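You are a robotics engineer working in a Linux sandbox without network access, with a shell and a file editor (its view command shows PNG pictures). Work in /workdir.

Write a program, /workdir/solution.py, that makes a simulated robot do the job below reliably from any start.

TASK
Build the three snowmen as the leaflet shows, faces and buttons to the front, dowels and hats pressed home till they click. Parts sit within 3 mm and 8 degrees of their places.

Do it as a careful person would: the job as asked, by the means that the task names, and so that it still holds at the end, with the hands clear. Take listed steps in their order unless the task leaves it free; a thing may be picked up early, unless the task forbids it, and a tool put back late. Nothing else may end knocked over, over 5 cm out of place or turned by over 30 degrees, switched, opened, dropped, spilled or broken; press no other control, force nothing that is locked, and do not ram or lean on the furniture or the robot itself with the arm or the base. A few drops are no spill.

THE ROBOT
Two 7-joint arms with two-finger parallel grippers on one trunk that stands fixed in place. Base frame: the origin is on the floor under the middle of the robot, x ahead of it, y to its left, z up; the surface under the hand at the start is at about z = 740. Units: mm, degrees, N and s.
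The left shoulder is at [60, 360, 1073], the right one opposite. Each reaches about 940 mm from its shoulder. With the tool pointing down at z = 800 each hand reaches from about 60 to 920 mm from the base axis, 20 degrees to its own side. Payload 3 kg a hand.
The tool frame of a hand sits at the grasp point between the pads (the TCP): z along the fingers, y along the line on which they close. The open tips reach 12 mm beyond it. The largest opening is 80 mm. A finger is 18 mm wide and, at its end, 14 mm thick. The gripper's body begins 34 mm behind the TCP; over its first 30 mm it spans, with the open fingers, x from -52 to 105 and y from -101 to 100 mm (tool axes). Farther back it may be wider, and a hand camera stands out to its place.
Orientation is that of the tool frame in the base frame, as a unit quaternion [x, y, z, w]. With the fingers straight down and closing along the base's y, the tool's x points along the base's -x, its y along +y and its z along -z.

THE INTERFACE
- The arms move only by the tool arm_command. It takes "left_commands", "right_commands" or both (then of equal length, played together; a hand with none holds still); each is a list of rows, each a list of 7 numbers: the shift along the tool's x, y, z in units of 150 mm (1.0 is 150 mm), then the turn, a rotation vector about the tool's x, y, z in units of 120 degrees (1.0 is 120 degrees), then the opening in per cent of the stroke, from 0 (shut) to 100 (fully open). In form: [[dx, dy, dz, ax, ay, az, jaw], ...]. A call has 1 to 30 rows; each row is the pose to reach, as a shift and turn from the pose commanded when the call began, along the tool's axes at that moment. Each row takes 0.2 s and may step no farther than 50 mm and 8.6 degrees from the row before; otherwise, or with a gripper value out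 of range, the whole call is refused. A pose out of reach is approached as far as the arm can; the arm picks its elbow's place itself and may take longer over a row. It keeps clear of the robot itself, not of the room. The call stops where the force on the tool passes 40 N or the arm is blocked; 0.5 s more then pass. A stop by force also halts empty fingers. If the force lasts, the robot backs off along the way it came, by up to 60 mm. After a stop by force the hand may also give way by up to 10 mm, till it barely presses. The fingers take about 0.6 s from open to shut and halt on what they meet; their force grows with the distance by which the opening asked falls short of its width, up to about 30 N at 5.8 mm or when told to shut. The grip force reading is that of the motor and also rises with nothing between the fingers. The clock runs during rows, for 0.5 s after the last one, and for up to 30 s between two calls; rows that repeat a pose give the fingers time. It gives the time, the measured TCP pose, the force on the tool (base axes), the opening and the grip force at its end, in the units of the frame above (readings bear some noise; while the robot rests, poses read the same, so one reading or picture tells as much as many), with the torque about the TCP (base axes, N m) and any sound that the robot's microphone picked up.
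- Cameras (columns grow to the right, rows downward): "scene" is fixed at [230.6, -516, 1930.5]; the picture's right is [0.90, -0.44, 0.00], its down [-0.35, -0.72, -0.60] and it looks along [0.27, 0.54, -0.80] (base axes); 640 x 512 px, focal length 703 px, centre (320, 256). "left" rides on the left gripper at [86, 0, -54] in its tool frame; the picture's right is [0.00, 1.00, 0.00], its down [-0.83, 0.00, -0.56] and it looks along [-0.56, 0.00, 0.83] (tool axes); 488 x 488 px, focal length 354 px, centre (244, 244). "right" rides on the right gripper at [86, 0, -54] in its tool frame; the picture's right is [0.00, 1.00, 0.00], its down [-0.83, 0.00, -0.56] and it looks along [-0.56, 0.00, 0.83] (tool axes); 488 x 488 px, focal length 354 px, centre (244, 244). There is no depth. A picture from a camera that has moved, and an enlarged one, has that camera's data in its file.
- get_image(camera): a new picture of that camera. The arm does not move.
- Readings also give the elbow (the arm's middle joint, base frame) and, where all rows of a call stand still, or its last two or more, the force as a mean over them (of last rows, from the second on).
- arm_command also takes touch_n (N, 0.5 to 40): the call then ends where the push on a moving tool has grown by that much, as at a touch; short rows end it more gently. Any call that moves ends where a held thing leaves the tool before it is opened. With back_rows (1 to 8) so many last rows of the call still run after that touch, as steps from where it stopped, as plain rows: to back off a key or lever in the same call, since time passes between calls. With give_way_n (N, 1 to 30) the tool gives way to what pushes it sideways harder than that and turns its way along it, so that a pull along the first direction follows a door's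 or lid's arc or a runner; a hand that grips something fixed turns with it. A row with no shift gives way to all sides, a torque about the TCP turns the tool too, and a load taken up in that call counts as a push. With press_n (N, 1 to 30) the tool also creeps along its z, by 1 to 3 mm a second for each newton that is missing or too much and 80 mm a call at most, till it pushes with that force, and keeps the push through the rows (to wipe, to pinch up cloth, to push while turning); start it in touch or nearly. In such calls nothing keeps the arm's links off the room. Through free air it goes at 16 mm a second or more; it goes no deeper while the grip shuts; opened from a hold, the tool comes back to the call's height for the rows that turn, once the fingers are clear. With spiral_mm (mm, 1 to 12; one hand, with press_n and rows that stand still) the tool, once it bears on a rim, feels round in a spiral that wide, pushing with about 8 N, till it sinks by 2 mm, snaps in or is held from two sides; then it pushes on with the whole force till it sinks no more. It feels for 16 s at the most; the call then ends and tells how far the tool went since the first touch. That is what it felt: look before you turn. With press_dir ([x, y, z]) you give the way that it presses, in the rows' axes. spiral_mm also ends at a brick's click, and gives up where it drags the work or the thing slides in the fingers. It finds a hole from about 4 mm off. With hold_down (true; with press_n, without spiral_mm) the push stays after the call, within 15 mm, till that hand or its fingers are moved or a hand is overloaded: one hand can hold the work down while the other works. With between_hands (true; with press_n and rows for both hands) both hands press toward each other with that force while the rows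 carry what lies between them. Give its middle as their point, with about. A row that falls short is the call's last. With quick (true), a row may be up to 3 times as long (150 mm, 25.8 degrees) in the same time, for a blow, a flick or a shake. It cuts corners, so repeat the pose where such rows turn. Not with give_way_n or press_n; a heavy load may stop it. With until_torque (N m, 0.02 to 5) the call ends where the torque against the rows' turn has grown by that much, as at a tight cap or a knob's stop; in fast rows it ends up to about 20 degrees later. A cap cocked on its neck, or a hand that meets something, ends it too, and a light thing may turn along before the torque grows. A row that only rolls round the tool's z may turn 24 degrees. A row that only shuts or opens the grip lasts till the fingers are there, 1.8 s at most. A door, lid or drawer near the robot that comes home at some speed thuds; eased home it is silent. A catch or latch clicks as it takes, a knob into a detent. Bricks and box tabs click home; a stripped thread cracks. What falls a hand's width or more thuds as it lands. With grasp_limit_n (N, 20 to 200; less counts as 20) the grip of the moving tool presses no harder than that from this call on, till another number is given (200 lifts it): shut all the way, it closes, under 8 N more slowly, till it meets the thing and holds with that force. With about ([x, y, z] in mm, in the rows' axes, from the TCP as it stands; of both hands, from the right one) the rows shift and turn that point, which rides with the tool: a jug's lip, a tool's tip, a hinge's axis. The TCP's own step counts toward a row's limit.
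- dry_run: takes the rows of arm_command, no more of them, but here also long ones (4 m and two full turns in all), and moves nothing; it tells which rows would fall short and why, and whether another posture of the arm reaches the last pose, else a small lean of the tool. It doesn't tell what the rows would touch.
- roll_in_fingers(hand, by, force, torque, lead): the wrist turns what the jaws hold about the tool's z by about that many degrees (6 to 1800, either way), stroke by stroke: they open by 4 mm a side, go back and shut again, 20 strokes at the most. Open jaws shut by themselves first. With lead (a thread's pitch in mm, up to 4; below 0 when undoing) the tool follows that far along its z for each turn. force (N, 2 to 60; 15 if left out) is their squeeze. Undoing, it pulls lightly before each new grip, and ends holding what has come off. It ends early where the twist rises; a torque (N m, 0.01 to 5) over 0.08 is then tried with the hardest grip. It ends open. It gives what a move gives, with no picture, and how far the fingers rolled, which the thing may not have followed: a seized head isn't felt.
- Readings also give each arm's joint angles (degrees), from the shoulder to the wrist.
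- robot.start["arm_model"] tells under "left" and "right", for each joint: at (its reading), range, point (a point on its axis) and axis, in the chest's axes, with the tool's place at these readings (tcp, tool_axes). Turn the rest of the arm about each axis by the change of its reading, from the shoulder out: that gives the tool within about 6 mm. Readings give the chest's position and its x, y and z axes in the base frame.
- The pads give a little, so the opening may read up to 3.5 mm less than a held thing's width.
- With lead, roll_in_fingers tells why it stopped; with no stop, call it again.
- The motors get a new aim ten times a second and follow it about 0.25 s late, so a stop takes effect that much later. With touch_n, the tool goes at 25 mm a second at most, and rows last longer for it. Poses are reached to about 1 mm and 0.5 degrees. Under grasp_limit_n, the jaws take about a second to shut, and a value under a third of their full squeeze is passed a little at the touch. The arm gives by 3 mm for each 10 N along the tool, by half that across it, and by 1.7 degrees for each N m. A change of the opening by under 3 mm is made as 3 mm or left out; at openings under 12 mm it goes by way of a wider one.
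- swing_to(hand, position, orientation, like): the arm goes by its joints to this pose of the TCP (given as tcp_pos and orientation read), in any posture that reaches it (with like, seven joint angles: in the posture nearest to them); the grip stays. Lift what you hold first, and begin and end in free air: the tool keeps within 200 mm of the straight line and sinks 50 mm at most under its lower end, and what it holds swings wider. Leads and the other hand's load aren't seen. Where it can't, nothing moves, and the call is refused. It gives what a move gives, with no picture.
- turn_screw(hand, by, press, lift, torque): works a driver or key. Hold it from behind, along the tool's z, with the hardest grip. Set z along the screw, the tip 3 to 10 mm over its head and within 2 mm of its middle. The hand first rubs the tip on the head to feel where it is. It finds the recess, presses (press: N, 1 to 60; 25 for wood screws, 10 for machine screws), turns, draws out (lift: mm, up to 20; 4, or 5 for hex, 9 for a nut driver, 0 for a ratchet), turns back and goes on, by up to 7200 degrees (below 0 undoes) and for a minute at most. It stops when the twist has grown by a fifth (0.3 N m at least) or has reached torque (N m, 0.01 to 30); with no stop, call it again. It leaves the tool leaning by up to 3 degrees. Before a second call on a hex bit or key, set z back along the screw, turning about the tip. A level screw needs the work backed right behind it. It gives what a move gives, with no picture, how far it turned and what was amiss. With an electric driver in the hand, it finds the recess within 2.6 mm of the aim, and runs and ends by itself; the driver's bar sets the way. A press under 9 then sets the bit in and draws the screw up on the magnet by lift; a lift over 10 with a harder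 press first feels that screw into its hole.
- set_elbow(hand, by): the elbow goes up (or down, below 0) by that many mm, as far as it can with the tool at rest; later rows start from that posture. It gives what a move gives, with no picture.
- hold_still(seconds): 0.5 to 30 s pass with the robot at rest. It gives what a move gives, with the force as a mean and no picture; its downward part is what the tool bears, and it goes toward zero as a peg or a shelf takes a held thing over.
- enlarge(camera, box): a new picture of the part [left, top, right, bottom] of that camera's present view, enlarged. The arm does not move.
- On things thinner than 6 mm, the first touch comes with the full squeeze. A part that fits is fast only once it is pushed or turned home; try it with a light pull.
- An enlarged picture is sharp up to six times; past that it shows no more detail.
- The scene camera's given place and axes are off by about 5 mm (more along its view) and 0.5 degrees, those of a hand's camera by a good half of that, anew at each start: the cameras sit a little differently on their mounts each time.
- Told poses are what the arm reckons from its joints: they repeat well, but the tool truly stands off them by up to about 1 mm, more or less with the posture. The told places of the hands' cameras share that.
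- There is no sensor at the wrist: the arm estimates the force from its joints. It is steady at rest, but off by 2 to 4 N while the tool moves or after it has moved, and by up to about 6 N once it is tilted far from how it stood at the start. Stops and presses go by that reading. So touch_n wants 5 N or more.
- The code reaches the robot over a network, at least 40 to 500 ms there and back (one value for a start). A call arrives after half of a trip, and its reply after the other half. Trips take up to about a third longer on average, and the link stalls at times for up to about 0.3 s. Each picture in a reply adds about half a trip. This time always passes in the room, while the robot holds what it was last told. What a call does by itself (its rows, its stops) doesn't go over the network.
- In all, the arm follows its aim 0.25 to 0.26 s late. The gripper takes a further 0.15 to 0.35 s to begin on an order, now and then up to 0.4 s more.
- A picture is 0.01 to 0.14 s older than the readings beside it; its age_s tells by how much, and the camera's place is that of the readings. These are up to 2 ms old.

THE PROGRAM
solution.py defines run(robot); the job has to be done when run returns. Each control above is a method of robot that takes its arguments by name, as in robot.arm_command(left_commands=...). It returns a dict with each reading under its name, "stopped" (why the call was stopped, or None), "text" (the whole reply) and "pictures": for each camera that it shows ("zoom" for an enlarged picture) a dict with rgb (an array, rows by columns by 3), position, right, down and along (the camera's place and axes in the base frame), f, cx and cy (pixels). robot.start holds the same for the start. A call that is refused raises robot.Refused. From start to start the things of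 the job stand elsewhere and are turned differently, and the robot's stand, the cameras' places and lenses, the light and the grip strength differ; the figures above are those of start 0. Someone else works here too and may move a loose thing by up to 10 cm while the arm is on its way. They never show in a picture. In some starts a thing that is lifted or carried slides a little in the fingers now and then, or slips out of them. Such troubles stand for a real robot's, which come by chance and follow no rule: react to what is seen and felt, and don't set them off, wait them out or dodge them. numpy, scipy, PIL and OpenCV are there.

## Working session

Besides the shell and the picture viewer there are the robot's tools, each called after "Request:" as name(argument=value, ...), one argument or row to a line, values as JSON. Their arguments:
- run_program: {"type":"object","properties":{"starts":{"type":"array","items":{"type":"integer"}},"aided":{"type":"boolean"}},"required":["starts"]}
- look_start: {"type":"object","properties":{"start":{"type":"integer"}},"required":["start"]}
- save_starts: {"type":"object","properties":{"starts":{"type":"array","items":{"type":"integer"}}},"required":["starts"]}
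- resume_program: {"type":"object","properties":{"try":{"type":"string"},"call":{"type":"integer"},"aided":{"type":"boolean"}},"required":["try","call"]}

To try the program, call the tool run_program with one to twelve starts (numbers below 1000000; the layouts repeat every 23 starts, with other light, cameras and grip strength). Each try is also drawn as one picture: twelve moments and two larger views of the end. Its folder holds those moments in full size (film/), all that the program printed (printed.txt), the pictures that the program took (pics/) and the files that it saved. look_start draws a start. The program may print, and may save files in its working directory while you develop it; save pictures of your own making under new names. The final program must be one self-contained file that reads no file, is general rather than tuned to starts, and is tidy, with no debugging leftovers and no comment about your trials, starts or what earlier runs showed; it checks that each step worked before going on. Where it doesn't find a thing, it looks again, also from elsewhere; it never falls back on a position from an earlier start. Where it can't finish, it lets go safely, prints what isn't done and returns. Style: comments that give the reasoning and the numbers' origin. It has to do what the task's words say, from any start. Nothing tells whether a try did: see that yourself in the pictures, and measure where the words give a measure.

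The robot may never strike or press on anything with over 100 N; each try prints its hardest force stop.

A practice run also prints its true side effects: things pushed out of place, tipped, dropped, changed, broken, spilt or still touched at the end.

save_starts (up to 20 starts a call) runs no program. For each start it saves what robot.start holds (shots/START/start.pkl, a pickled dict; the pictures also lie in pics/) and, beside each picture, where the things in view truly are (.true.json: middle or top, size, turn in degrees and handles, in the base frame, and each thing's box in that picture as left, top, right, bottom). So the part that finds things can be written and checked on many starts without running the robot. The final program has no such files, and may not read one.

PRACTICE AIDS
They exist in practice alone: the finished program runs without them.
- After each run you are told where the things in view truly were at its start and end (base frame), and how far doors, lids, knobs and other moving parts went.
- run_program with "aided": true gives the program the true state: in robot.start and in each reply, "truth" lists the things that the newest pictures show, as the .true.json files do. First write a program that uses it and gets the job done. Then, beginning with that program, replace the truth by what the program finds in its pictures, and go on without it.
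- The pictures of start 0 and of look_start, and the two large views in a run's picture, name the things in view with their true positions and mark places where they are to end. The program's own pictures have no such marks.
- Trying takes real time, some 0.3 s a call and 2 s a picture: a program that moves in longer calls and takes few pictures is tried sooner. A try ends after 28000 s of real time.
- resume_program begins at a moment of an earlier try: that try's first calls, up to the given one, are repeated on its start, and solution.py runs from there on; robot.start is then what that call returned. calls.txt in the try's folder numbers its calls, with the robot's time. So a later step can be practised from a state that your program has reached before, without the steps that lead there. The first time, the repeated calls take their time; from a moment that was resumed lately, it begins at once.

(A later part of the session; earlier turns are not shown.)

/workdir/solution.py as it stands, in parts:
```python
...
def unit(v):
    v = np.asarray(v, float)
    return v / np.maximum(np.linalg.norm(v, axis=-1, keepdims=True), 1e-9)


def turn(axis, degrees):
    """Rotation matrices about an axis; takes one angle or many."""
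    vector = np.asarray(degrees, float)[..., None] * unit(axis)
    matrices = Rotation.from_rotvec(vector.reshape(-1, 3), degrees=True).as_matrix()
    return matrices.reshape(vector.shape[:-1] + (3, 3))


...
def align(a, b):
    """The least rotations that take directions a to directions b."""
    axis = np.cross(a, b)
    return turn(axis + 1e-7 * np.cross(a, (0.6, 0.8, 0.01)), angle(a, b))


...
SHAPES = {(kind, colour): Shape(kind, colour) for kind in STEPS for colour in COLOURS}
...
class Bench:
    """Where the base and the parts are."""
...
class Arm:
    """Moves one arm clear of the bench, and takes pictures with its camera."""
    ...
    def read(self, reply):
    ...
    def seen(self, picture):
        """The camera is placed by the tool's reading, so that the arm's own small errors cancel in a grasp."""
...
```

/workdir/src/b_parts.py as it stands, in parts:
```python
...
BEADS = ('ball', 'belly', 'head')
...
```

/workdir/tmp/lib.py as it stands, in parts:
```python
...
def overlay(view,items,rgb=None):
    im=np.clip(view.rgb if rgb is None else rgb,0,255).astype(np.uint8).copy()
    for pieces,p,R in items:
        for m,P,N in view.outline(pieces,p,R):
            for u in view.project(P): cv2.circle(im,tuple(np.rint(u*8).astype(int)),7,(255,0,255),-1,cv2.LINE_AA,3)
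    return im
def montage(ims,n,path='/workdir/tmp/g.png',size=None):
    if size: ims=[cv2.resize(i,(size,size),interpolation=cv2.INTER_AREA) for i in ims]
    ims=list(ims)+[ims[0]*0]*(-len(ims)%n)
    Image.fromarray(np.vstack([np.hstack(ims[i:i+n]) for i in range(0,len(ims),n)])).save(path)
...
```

View /workdir/runs/010_start0/film.png

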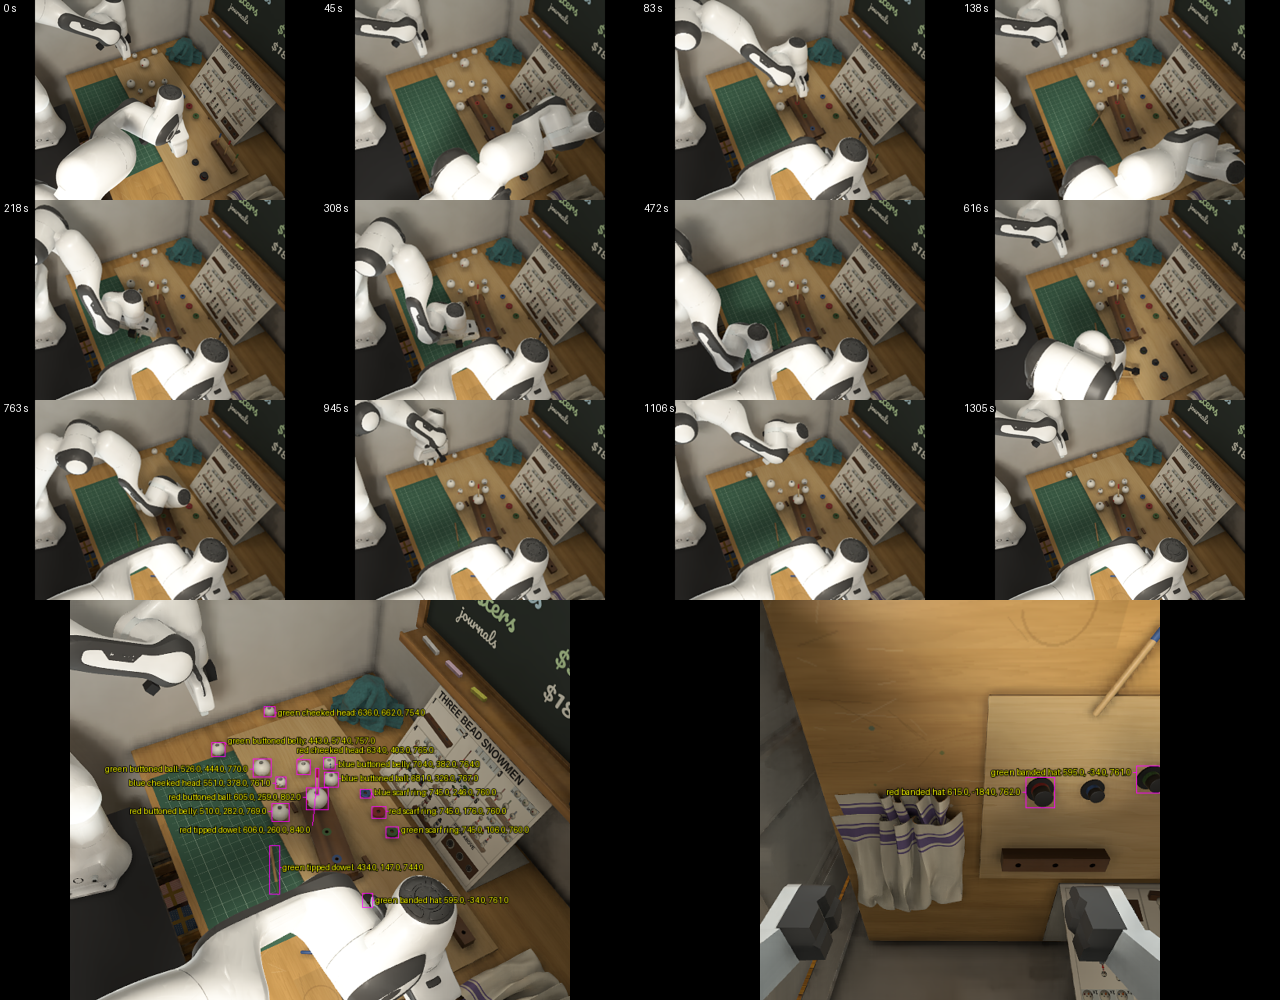

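```bash
cd /workdir && cat > tmp/calls.py <<'E'
import pickle,sys,numpy as np
S,L=pickle.load(open(f'/workdir/runs/{sys.argv[1]}/log.pkl','rb'))
for i in range(int(sys.argv[2]),int(sys.argv[3])+1):
    n,k,r=L[i-1]
    if isinstance(r,str): print(i,n,'REFUSED',r);continue
    h='left' if 'left_commands' in k or k.get('hand')=='left' or k.get('camera')=='left' else 'right'
    if n in('get_image','enlarge'): print(i,n,k.get('box',''));continue
    rows=k.get(h+'_commands')
    ex=[l[:150] for l in r['text'].split('\n') if l and not l.startswith(('left_','right_','chest','t:'))]
    print(i,n,h[0],'t',r['t'],(len(rows),(np.array(rows[-1])*[150,150,150,120,120,120,.8]).round(1).tolist()) if rows else '',k.get('touch_n',''),'p',r[h+'_tcp_pos'],'F',r[h+'_force'],'w',r[h+'_grip_width'],ex)
E
python3 tmp/calls.py 010_start0 41 48;python3 tmp/calls.py 010_start0 54 57; python3 tmp/calls.py 010_start0 62 67; grep -n -A12 "def run" exp/e4.py | head -5; grep -n "line(" exp/e4.py; cat runs/009_start0/printed.txt | cut -c1-220 | tail -32
```

```text
41 arm_command r t 59.1 (1, [-11.3, 0.6, 26.7, 0.2, 0.3, 0.1, 0.0])  p [600.9, 260.9, 923.6] F [-0.6, 0.1, 0.3] w 7.4 ["right joints allow a turn about the tool's z of: [20.0, -320.0]"]
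42 enlarge [202, 223, 286, 307]
43 arm_command r t 60.3 (1, [0.4, -0.6, -0.6, -0.2, 0.2, -0.0, 0.0])  p [600.8, 260.8, 924.0] F [-0.7, 0.3, -0.7] w 7.4 ["right joints allow a turn about the tool's z of: [20.0, -320.0]"]
44 arm_command r t 61.1 (1, [-2.4, 0.0, 5.2, 0.0, 0.0, 0.0, 0.0])  p [600.7, 260.9, 917.7] F [-0.1, 0.1, 0.7] w 7.4 ["right joints allow a turn about the tool's z of: [20.0, -320.0]"]
45 arm_command r t 64.0 (11, [-8.7, 0.0, 19.1, 0.0, 0.0, 0.0, 0.0]) 8 p [601.2, 260.6, 902.1] F [-0.6, 0.1, 8.3] w 7.4 ["right joints allow a turn about the tool's z of: [20.0, -320.0]"]
46 arm_command r t 65.2 (3, [-1.7, 0.0, 3.6, 0.0, 0.0, 0.0, 0.0]) 24 p [601.4, 261.2, 901.1] F [-0.9, -0.2, 12.0] w 7.4 ["right joints allow a turn about the tool's z of: [20.0, -320.0]"]
47 arm_command r t 66.9 (1, [0.0, 0.0, 0.0, 0.0, 0.0, 0.0, 20.0])  p [601.3, 261.0, 901.0] F [-0.1, 1.1, 0.7] w 20.3 ["right joints allow a turn about the tool's z of: [20.0, -320.0]"]
48 arm_command r t 68.9 (3, [22.8, -0.1, -50.1, 0.0, 0.0, 0.0, 80.0])  p [600.9, 260.5, 948.0] F [0.1, 0.8, -1.2] w 80.0 ["right joints allow a turn about the tool's z of: [20.0, -320.0]"]
54 arm_command l t 80.5 (2, [-1.5, 0.0, 0.1, -0.0, 0.0, 0.0, 20.0])  p [601.3, 261.5, 956.0] F [-0.2, 0.4, -0.4] w 19.8 ["left joints allow a turn about the tool's z of: [210.0, -120.0]"]
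55 arm_command l t 83.3 (2, [-0.0, -0.0, 55.0, 0.0, 0.0, 0.0, 20.0]) 8 p [601.1, 261.9, 900.8] F [-0.9, 1.8, 1.0] w 19.8 ["left joints allow a turn about the tool's z of: [220.0, -120.0]"]
56 arm_command l t 84.6 (1, [0.0, 0.0, 0.0, 0.0, 0.0, 0.0, 0.0])  p [601.1, 261.8, 900.9] F [-0.9, 1.7, 1.1] w 7.4 ["left joints allow a turn about the tool's z of: [220.0, -120.0]"]
57 arm_command l t 85.6 (2, [0.0, 0.0, -55.0, 0.0, 0.0, 0.0, 0.0])  p [600.8, 261.7, 955.7] F [-1.4, 1.6, -4.2] w 7.4 ["left joints allow a turn about the tool's z of: [210.0, -120.0]"]
62 arm_command l t 89.3 (1, [-5.4, -0.3, 0.1, -0.1, -0.4, 0.0, 0.0])  p [602.9, 261.8, 923.7] F [0.8, 1.6, -3.0] w 7.5 ["left joints allow a turn about the tool's z of: [210.0, -130.0]"]
63 arm_command l t 90.2 (1, [0.0, 0.1, 4.9, 0.0, 0.0, 0.0, 0.0])  p [603.1, 261.8, 918.1] F [1.9, 2.1, -1.2] w 7.5 ["left joints allow a turn about the tool's z of: [210.0, -130.0]"]
64 arm_command l t 92.5 (11, [0.1, 0.4, 21.0, 0.0, 0.0, 0.0, 0.0]) 8 p [604.1, 261.2, 910.1] F [1.4, 0.5, -0.9] w 7.4 ["left joints allow a turn about the tool's z of: [210.0, -130.0]", "stopped in row 8 (left hand): the force on the tool changed by as much as was asked; the commanded pose now lies on the row's line, as far along as th"]
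65 arm_command l t 95.6 (12, [1.0, -0.0, 16.8, -0.0, -0.0, 0.0, 0.0]) 24 p [604.9, 260.6, 904.2] F [1.7, 1.6, 20.1] w 7.4 ["left joints allow a turn about the tool's z of: [240.0, -130.0]", 'heard: snap']
66 arm_command l t 97.8 (1, [0.0, 0.0, 0.0, 0.0, 0.0, 0.0, 20.0])  p [604.9, 261.0, 904.5] F [0.5, 1.5, -0.2] w 20.3 ["left joints allow a turn about the tool's z of: [210.0, -130.0]"]
67 arm_command l t 99.8 (3, [-0.2, -1.2, -55.0, 0.0, 0.0, 0.0, 80.0])  p [602.2, 261.0, 948.0] F [0.1, 0.5, -0.1] w 80.0 ["left joints allow a turn about the tool's z of: [210.0, -130.0]"]
1:def run(robot):
2-  try:
3-    r,b,L,R=setup(robot,(600,176)); S=b.point(0,0,770)
4-    for c,y in(('green',-380),('red',-320),('blue',-260)):
5-        s=SHAPES['dowel',c]; b.things.append(Thing(s,b.point(145,y,753-s.low),np.eye(3)))
16:        c=th.shape.colour; r.tag='dowel '+c; R.jaw=30; R.line(R.aim[0])
19:        goto(R,th.p,Rs,50); R.view(); R.line(th.p); say(R,R.grip(0),'grip')
21:        say(R,R.line(th.p+45*Z),'lift')
25:        goto(R,top-15*Z,Rs,50); say(R,R.line(top+5*Z,rest=2),'over'); R.view(); R.view(b.socket(c),16)
27:        say(R,R.line(top-20*Z,pace=1.5,touch_n=6),'touch'); R.view(b.socket(c),16)
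28:        say(R,R.line(R.aim[0],rest=3,press_n=12,press_dir=down,spiral_mm=3),'spiral')
29:        for n in (20,28): say(R,R.line(R.aim[0],rest=6,press_n=n,press_dir=down),f'press{n}')
30:        say(R,R.line(R.aim[0],rest=3),'rest');R.view()
31:        say(R,R.line(R.aim[0]+4*Z,pace=1,touch_n=6),'pull')
32:        R.held=None; R.grip(30); th.p=top-14*Z; R.line(R.aim[0]+60*Z); R.view()
NO POSTURE [612.1 640.5 886.9] [inf inf]
grip t 64.6 [745.1 -84.  858.8] F [0.2 1.2 1.7] w 7.4 []
lift t 65.6 [744.9 -84.2 904.3] F [ 0.4  0.9 -0.4] w 7.4 []
over t 68.5 [599.7  90.7 881.2] F [ 0.2  0.5 -0.4] w 7.4 []
touch t 71.1 [600.1  91.1 874.6] F [-0.2  0.1  0.7] w 7.4 ["stopped in row 8 (right hand): the force on the tool changed by as much as was asked; the commanded pose now lies on the row's line, as far along as the tool go
spiral t 88.7 [600.5  94.7 873.1] F [-1.4 -1.3  7.4] w 7.4 ['the right tool went since the first touch: [0.0, 3.4, -1.7]']
press20 t 90.7 [602.2  96.5 872.7] F [-0.9 -1.1 20.8] w 7.4 []
press28 t 92.7 [603.1  97.8 872.4] F [ 1.3 -0.2 23.9] w 7.5 []
rest t 94.2 [601.8  96.1 864.8] F [ 1.9  0.4 16.2] w 7.5 []
pull t 95.9 [601.7  96.  864.8] F [ 2.5  0.9 10.5] w 7.5 []
{'red tipped dowel': ([745.0, -144.0, 830.0], [753.0, 908.0], 0), 'green tipped dowel': ([745.0, -204.0, 822.0], [753.0, 890.0], 0), 'blue tipped dowel': ([598.0, 28.0, 775.0], [767.0, 782.0], 88)}
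grip t 107.2 [ 744.9 -144.6  892.9] F [0.4 1.9 1.1] w 7.2 []
lift t 108.2 [ 744.8 -144.4  937.8] F [ 1.7  1.5 -1. ] w 7.2 []
over t 111.4 [599.5 260.8 915.1] F [-0.5  1.2 -0.3] w 7.2 []
touch t 114.8 [599.8 261.1 903.1] F [1.1 2.1 1.2] w 7.2 ["stopped in row 11 (right hand): the force on the tool changed by as much as was asked; the commanded pose now lies on the row's line, as far along as the tool got
spiral t 132.9 [598.8 261.9 895.7] F [0.9 0.9 1.7] w 7.4 ['the right tool went since the first touch: [-1.0, 0.7, -5.4]', 'heard: snap', 'stopped in row 4 (right hand): it sank and bears again, or is held from two sides;
press20 t 135.0 [598.6 263.1 893.8] F [ 0.4 -0.5 19.7] w 7.4 []
press28 t 137.0 [599.6 263.5 893.3] F [ 0.9 -0.5 27.5] w 7.4 []
rest t 138.5 [599.7 263.5 893.2] F [ 1.1 -0.4 27.4] w 7.4 []
pull t 140.2 [599.9 263.4 893.2] F [ 1.5  0.3 22. ] w 7.4 []
{'red tipped dowel': ([600.0, 262.0, 832.0], [755.0, 909.0], 1), 'green tipped dowel': ([745.0, -204.0, 822.0], [753.0, 890.0], 0), 'blue tipped dowel': ([598.0, 28.0, 775.0], [767.0, 782.0], 88)}
grip t 149.9 [ 744.8 -204.3  875.2] F [1.2 2.2 0.8] w 7.4 []
lift t 151.0 [ 744.8 -204.3  919.9] F [-0.6  1.  -0.6] w 7.4 []
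over t 154.0 [599.4 172.  896.6] F [0.2 1.7 1.5] w 7.4 []
touch t 157.4 [599.5 172.  884.4] F [0.4 0.6 0.1] w 7.4 ["stopped in row 11 (right hand): the force on the tool changed by as much as was asked; the commanded pose now lies on the row's line, as far along as the tool got
spiral t 174.8 [601.4 173.7 876.8] F [-1.5 -0.7  0.4] w 7.4 ['the right tool went since the first touch: [1.0, 1.0, -6.1]', 'heard: snap', 'stopped in row 4 (right hand): it sank and bears again, or is held from two side
press20 t 176.8 [602.3 176.  875.2] F [-2.3 -2.1 19.4] w 7.7 []
press28 t 178.9 [602.6 176.3 873.9] F [-2.  -2.  27.4] w 7.7 []
rest t 180.3 [603.4 177.  873.6] F [-2.9 -2.1 26.7] w 7.8 []
pull t 182.1 [602.6 176.3 873.7] F [-2.1 -1.3 21.3] w 7.7 []
{'red tipped dowel': ([601.0, 262.0, 832.0], [755.0, 910.0], 1), 'green tipped dowel': ([601.0, 173.0, 823.0], [755.0, 892.0], 1), 'blue tipped dowel': ([599.0, 28.0, 775.0], [767.0, 782.0], 88)}
```

```bash
cd /workdir && cat > tmp/rp.py <<'E'
# replay: python3 tmp/rp.py RUN  (uses the run's own solution.py up to call N, then hands over the job object)
import pickle,sys,glob,time,os,json
import numpy as np
from PIL import Image
class Stop(BaseException): pass
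def load(run):
    d=f'/workdir/runs/{run}';S,L=pickle.load(open(d+'/log.pkl','rb'))
    for c,p in S['pictures'].items(): p['rgb']=np.array(Image.open(f'{d}/pics/000_{c}.png').convert('RGB'))
    return d,S,L
def pic(d,L,i):
    (c,p),=L[i-1][2]['pictures'].items()
    return dict(p,rgb=np.array(Image.open(f'{d}/pics/{i:03d}_{c}.png').convert('RGB')))
class Replay:
    class Refused(Exception): pass
    def __init__(s,run,upto): s.d,s.start,s.L=load(run);s.i=0;s.upto=upto
    def __getattr__(s,n):
        def f(**k):
            if s.i>=min(s.upto,len(s.L)): raise Stop()
            m,kk,r=s.L[s.i];s.i+=1
            if m!=n: print('DIVERGED at',s.i,m,n);raise Stop()
            if isinstance(r,str): raise s.Refused(r)
            if r['pictures']: r=dict(r,pictures={c:pic(s.d,s.L,s.i) for c in r['pictures']})
            return r
        return f
E
cat >> tmp/lib.py <<'E'
exec(open('/workdir/tmp/rp.py').read())
import re
class Run:
    """Views of a logged run, with the mounts that it had found."""
    def __init__(s,run):
        s.d,s.S,s.L=load(run);s.start=s.S;s.bench=b=Bench();s.arms={h:Arm(s,h,b) for h in('left','right')}
        s.arms['left'].other,s.arms['right'].other=s.arms['right'],s.arms['left']
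        for h,l in zip(('left','right'),[l for l in open(s.d+'/dev.txt') if ' calibrate [' in l]):
            m=re.search(r'calibrate (\[.*?\]) \[(.*?)\] (\S+)',l);s.arms[h].mount=np.array(eval(m[1]));b.origin=np.array(m[2].split(),float);b.axes=turn(Z,float(m[3]))
    def view(s,i):
        r=next((r for n,k,r in s.L[:i][::-1] if not isinstance(r,str) and 'left_tcp_pos' in r),s.S)
        for a in s.arms.values(): a.read(r)
        s.arm=s.arms[s.L[i-1][1]['camera']]
        return s.arm.seen(pic(s.d,s.L,i))
    def truth(s,i):
        T={}
        for n,k,r in s.L[:i]:
            if not isinstance(r,str):
                for t in r.get('truth') or []: T[t['name']]=t
        return T
E
cat > tmp/t17.py <<'E'
exec(open('/workdir/tmp/lib.py').read())
r=Run('010_start0');ims=[]
for i,c,h,ax in((40,'red',[-1.2,-.6,3.7],[0.411,-0.004,-0.912]),(42,'red',[-1.2,-.6,3.7],[.414,-.001,-.91]),(59,'red',[-2.8,-.6,4.3],[.004,-.022,-1]),(61,'red',[-2.8,-.6,4.3],[-.004,-.021,-1]),(79,'green',[-3,-.6,4.4],[-.027,-.006,-1]),(81,'green',[-3,-.6,4.4],[-.032,-.003,-1])):
    v=r.view(i);a=r.arm;ims.append(overlay(v,[(SHAPES['dowel',c].pieces,a.p+a.R@h,a.R@align(Z,unit(ax)))]))
montage(ims,3)
E
python3 tmp/t17.py
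```

```text
Traceback (most recent call last):
  File "/workdir/tmp/t17.py", line 4, in <module>
    v=r.view(i);a=r.arm;ims.append(overlay(v,[(SHAPES['dowel',c].pieces,a.p+a.R@h,a.R@align(Z,unit(ax)))]))
  File "<string>", line 41, in view
  File "<string>", line 12, in pic
FileNotFoundError: [Errno 2] No such file or directory: '/workdir/runs/010_start0/pics/042_zoom.png'
```

```bash
cd /workdir && ls runs/010_start0/pics | grep png | tr '\n' ' ' | cut -c1-1500; du -sh runs/010_start0; df -h /workdir | tail -1
```

```text
000_left.png 000_right.png 000_scene.png 003_scene.png 004_right.png 005_left.png 008_zoom.png 011_zoom.png 013_zoom.png 016_zoom.png 018_left.png 020_left.png 023_left.png 027_zoom.png 030_zoom.png 032_zoom.png 035_zoom.png 037_right.png 040_right.png 049_right.png 051_zoom.png 061_zoom.png 065_left.png 072_left.png 074_zoom.png 085_zoom.png 089_right.png 097_right.png 099_zoom.png 110_right.png 114_right.png 116_right.png 120_left.png 124_right.png 126_right.png 129_left.png 132_left.png 134_left.png 138_left.png 145_left.png 150_left.png 153_left.png 159_left.png 165_left.png 167_left.png 174_left.png 180_left.png 182_left.png 189_left.png 194_left.png 196_left.png 203_left.png 208_left.png 211_left.png 217_left.png 223_left.png 225_left.png 231_left.png 237_left.png 239_left.png 245_left.png 251_left.png 253_left.png 260_left.png 265_left.png 267_left.png 274_left.png 279_left.png 281_left.png 288_left.png 294_right.png 301_right.png 303_zoom.png 312_right.png 314_right.png 316_right.png 319_left.png 321_left.png 324_right.png 327_right.png 330_left.png 332_left.png 339_left.png 345_right.png 347_right.png 355_right.png 357_right.png 363_right.png 368_right.png 371_right.png 377_right.png 382_right.png 384_right.png 391_right.png 396_right.png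 398_right.png 404_right.png 410_right.png 412_right.png 418_right.png 423_right.png 425_right.png 432_right.png 437_right.png 439_right.png 445_right.png 451_right.png 453_right.png 459_right.png 464_right.png 466_right.png 472_righ
80M	runs/010_start0
/dev/vda        252G  1.7G   80G   3% /
```

```bash
cd /workdir && python3 - <<'E'
for f in('tmp/rp.py','tmp/lib.py'):
    s=open(f).read()
    s=s.replace("""    return d,S,L
""","""    fs=iter(sorted((f for f in glob.glob(d+'/pics/*.png') if '/000_' not in f),key=lambda f:int(os.path.basename(f).split('_')[0])))
    for n,k,r in L:
        if not isinstance(r,str):
            for p in r['pictures'].values(): p['file']=next(fs,None)
    return d,S,L
""").replace("Image.open(f'{d}/pics/{i:03d}_{c}.png')","Image.open(p['file'])")
    open(f,'w').write(s)
E
python3 tmp/t17.py; sed -n 1,12p runs/010_start0/calls.txt
```

```text
1 1.8 s arm_command
2 3.4 s arm_command
3 3.5 s get_image
4 3.8 s get_image
5 4.0 s get_image
6 5.4 s swing_to
7 7.7 s swing_to
8 7.9 s enlarge
9 10.1 s swing_to
10 10.3 s enlarge
11 12.9 s swing_to
12 13.1 s enlarge
```

View /workdir/tmp/g.png

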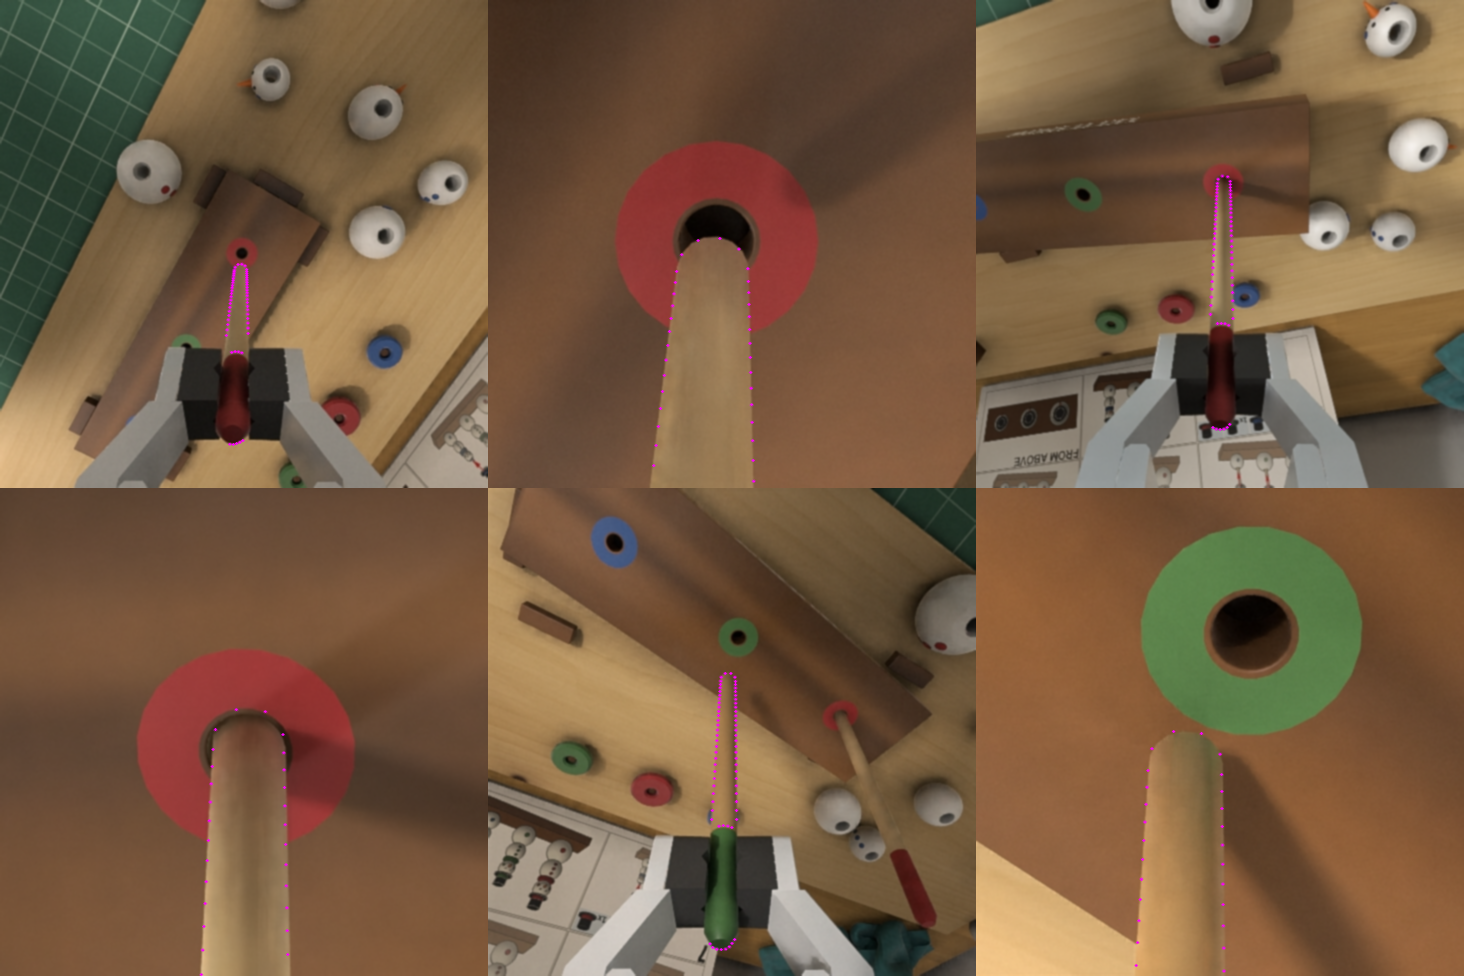

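```bash
cd /workdir && grep -v " survey " runs/010_start0/dev.txt | sed -n '/red ball/,$p' | head -50 | cut -c1-200; grep " survey " runs/010_start0/dev.txt | sed -n '4p;9p' | cut -c230-900
```

```text
[426-429] t695 examine red ball [661.4 556.9 773.8] tilt 0.0 yaw -51.5 | T [660.0, 556.0, 774.0] 0 -52.0
[429-436] t708 grasp red ball left on_its_seat cost 10 [106, 39, 9] hold [0.1 0.  6.1] w 54.7/55.0
[436-438] t712 approach cost 3.0
[439-439] t712 gauge_hold hold [ 1.1 -0.8  5.3] axis [0.622, 0.162, -0.766] w 54.7 tool [68, 39, 10]
[438-439] t712 sight_guide [602.8 261.3 910. ] [-0.017, 0.01, 1.0]
   call 442 arm_command stopped: stopped in row 12 (left hand): the force on the tool changed []
[443-445] t728 release red ball [606.5 259.  800.7] tilt 2.2 yaw -90.3 | T [606.0, 257.0, 802.0] 0 -92.0
[436-445] t728 mount clicked False
[445-448] t733 check TROUBLE it sits 9.1 mm high and 1 degrees turned
[448-455] t750 grasp red ball left on_its_seat cost 11 [116, 39, 9] hold [4.  0.  7.2] w 54.1/55.0
[455-456] t752 approach cost 2.6
[457-457] t752 gauge_hold hold [ 3.3 -0.4  7.3] axis [0.621, 0.158, -0.768] w 54.1 tool [117, 39, 9]
[456-457] t752 sight_guide [605.  258.8 910. ] [-0.004, -0.007, 1.0]
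   call 460 arm_command stopped: stopped in row 29 (left hand): the force on the tool changed []
[461-463] t767 release red ball [605.8 259.2 801.2] tilt 0.8 yaw -90.2 | T [606.0, 258.0, 802.0] 0 -88.0
[455-463] t767 mount clicked False
[463-466] t770 check TROUBLE it sits 8.4 mm high and 2 degrees turned
   call 473 arm_command stopped: stopped in row 5 (left hand): the held thing left the tool;  []
[466-473] t788 grasp TROUBLE it did not come up with the hand
   call 475 swing_to stopped: stopped (left hand): the held thing left the tool; the comma []
[474-475] t791 approach TROUBLE stopped (left hand): the held thing left the tool; the commanded pose is now the measured one
[474-475] t791 set_down TROUBLE stopped (left hand): the held thing left the tool; the commanded pose is now the measured one
[509-512] t849 examine green ball [526.4 443.7 770.1] tilt 0.0 yaw -106.0 | T [526.0, 444.0, 770.0] 0 -106.0
[512-515] t854 examine red belly [510.3 284.1 769.2] tilt 0.0 yaw 79.0 | T [510.0, 282.0, 769.0] 0 79.0
[515-527] t872 examine blue ball?~ [761.9 635.  758. ] tilt 0.0 yaw 90.0 | T [681.0, 326.0, 767.0] 0 -167.0
[527-536] t890 examine blue ball [680.5 327.2 766.8] tilt 0.0 yaw -166.5 | T [681.0, 326.0, 767.0] 0 -167.0
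[536-542] t902 examine red head [631.6 397.8 765.6] tilt 0.0 yaw 163.0 | T [634.0, 403.0, 765.0] 0 162.0
[542-545] t907 examine blue belly [703.9 382.6 763.3] tilt 0.0 yaw -13.0 | T [704.0, 382.0, 764.0] 0 -13.0
[545-548] t912 examine green head [640.1 657.1 753.9] tilt 180.0 yaw -147.7 | T [636.0, 662.0, 754.0] 0 -156.0
[548-550] t915 examine blue head [556.9 381.6 761.2] tilt 0.0 yaw -53.0 | T [551.0, 378.0, 761.0] 0 -53.0
[550-554] t920 examine green head?~ [ 877.7 -102.5  754.6] tilt 0.0 yaw 90.0 | T [636.0, 662.0, 754.0] 0 -156.0 removed
[554-557] t923 examine green head?~ [ 894.7 -102.6  754.5] tilt 0.0 yaw 90.0 | T [636.0, 662.0, 754.0] 0 -156.0 removed
[558-565] t941 grasp blue ball left on_the_table cost 6 [-80, 0, 0] hold [-0.3  0.   2.8] w 37.1/39.0
[565-567] t946 approach cost 2.5
[568-568] t946 gauge_hold hold [-1.2 -0.8  3.8] axis [-0.003, -0.0, -1.0] w 37.1 tool [-65, 0, 0]
[569-571] t952 release blue ball?~ [443.1 576.3 757.4] tilt 0.1 yaw 104.8 | T [681.0, 326.0, 767.0] 0 -167.0
[565-571] t952 set_down 
[599-605] t1010 examine green belly [443.1 574.6 757.6] tilt 0.0 yaw -172.5 | T [443.0, 574.0, 757.0] 0 -177.0
belly[36, 484, 755]; red scarf[148, 2, 753]; blue scarf[148, 73, 753]; red dowel[146, -318, 892]; green dowel[147, -379, 874]; blue dowel[147, -258, 857]; green hat[19, -353, 756]; blue hat[273, -263, 751]; green scarf[149, -63, 753]
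e belly[36, 484, 755]; blue scarf[151, 72, 753]; blue dowel[148, -258, 857]; green scarf[146, -67, 760]; blue hat[1, -214, 755]; green hat[20, -355, 756]; red scarf[145, 2, 760]
```

```bash
cd /workdir && python3 tmp/calls.py 010_start0 470 476 | cut -c1-170; python3 tmp/calls.py 010_start0 441 443 | cut -c1-150;  cat > tmp/t17.py <<'E'
exec(open('/workdir/tmp/lib.py').read())
r=Run('010_start0');ims=[]
for i in [31]+[i for i in list(range(537,551))+list(range(600,606)) if r.L[i-1][0]=='enlarge']:
    v=r.view(i);T=r.truth(i);it=[]
    for n,t in T.items():
        w=n.split()
        if w[2] in BEADS: it.append((SHAPES[w[2],w[0]].pieces,np.array(t['centre']),np.eye(3)))
    ims.append(overlay(v,it));print(i,v.axes[:,2],v.f)
montage(ims,4,size=366)
E
python3 tmp/t17.py
```

```text
470 arm_command l t 777.9 (2, [0.0, -0.0, 0.0, 0.0, -0.0, -0.0, 67.0])  p [602.2, 255.7, 953.3] F [-1.5, 1.9, 1.6] w 66.6 ["left joints allow a turn about the tool's z of
471 arm_command l t 784.4 (5, [-90.5, -22.8, 111.8, 0.0, 0.0, 0.0, 67.0]) 8 p [602.3, 256.0, 807.5] F [-1.1, 1.7, 3.1] w 66.6 ["left joints allow a turn about the tool's 
472 arm_command l t 786.4 (1, [0.0, 0.0, 0.0, 0.0, 0.0, 0.0, 0.0])  p [601.8, 256.0, 807.6] F [-1.3, 1.7, 2.8] w 54.7 ["left joints allow a turn about the tool's z of: [1
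473 arm_command l t 787.9 (5, [90.5, 22.8, -111.8, 0.0, 0.0, 0.0, 0.0])  p [602.3, 256.5, 926.7] F [-1.2, 1.9, 1.4] w 6.9 ["left joints allow a turn about the tool's z of
474 hold_still r t 789.5   p [480.1, -299.9, 1049.7] F [-0.3, 0.2, -0.3] w 80.0 ['stops so far: 9, the hardest at 40 N']
475 swing_to l t 791.1   p [598.1, 245.5, 924.3] F [-1.6, 0.2, 2.3] w 0.0 ['stops so far: 9, the hardest at 40 N', 'stopped (left hand): the held thing left the tool; the
476 hold_still r t 792.7   p [479.8, -300.0, 1049.8] F [0.1, 0.2, 0.6] w 80.0 ['stops so far: 9, the hardest at 40 N']
441 arm_command l t 714.6 (1, [-6.6, -1.7, 8.1, 0.0, 0.0, 0.0, 0.0])  p [600.3, 257.3, 943.3] F [-2.4, 1.6, 1.4] w 54.7 ["left joints allow a turn abo
442 arm_command l t 717.7 (29, [-90.7, -23.7, 111.9, 0.0, 0.0, 0.0, 0.0]) 8 p [600.8, 256.4, 891.9] F [-1.7, 1.8, 1.2] w 54.7 ["left joints allow a tu
443 arm_command l t 724.1 (29, [-57.8, -14.5, 72.6, -0.5, -0.2, -0.1, 0.0]) 24 p [604.4, 255.3, 804.2] F [-7.2, 4.1, 15.6] w 54.7 ["left joints allow 
31 [ 0.06 -0.03 -1.  ] 353.6Traceback (most recent call last):
  File "/workdir/tmp/t17.py", line 7, in <module>
    if w[2] in BEADS: it.append((SHAPES[w[2],w[0]].pieces,np.array(t['centre']),np.eye(3)))
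       ~^^^
IndexError: list index out of range
```

```bash
cd /workdir && sed -i 's/if w\[2\] in BEADS/if w[-1] in BEADS/' tmp/t17.py && python3 tmp/t17.py
```

```text
31 [ 0.06 -0.03 -1.  ] 353.6
540 [ 0.83  0.23 -0.5 ] 1003.3
542 [ 0.   -0.87 -0.5 ] 1348.1
545 [ 0.    0.74 -0.67] 1414.4
548 [ 0.53  0.53 -0.66] 1414.4
550 [ 0.75  0.43 -0.5 ] 1135.3
602 [ 0.13 -0.48 -0.86] 980.5
605 [ 0.22  0.84 -0.49] 980.5
```

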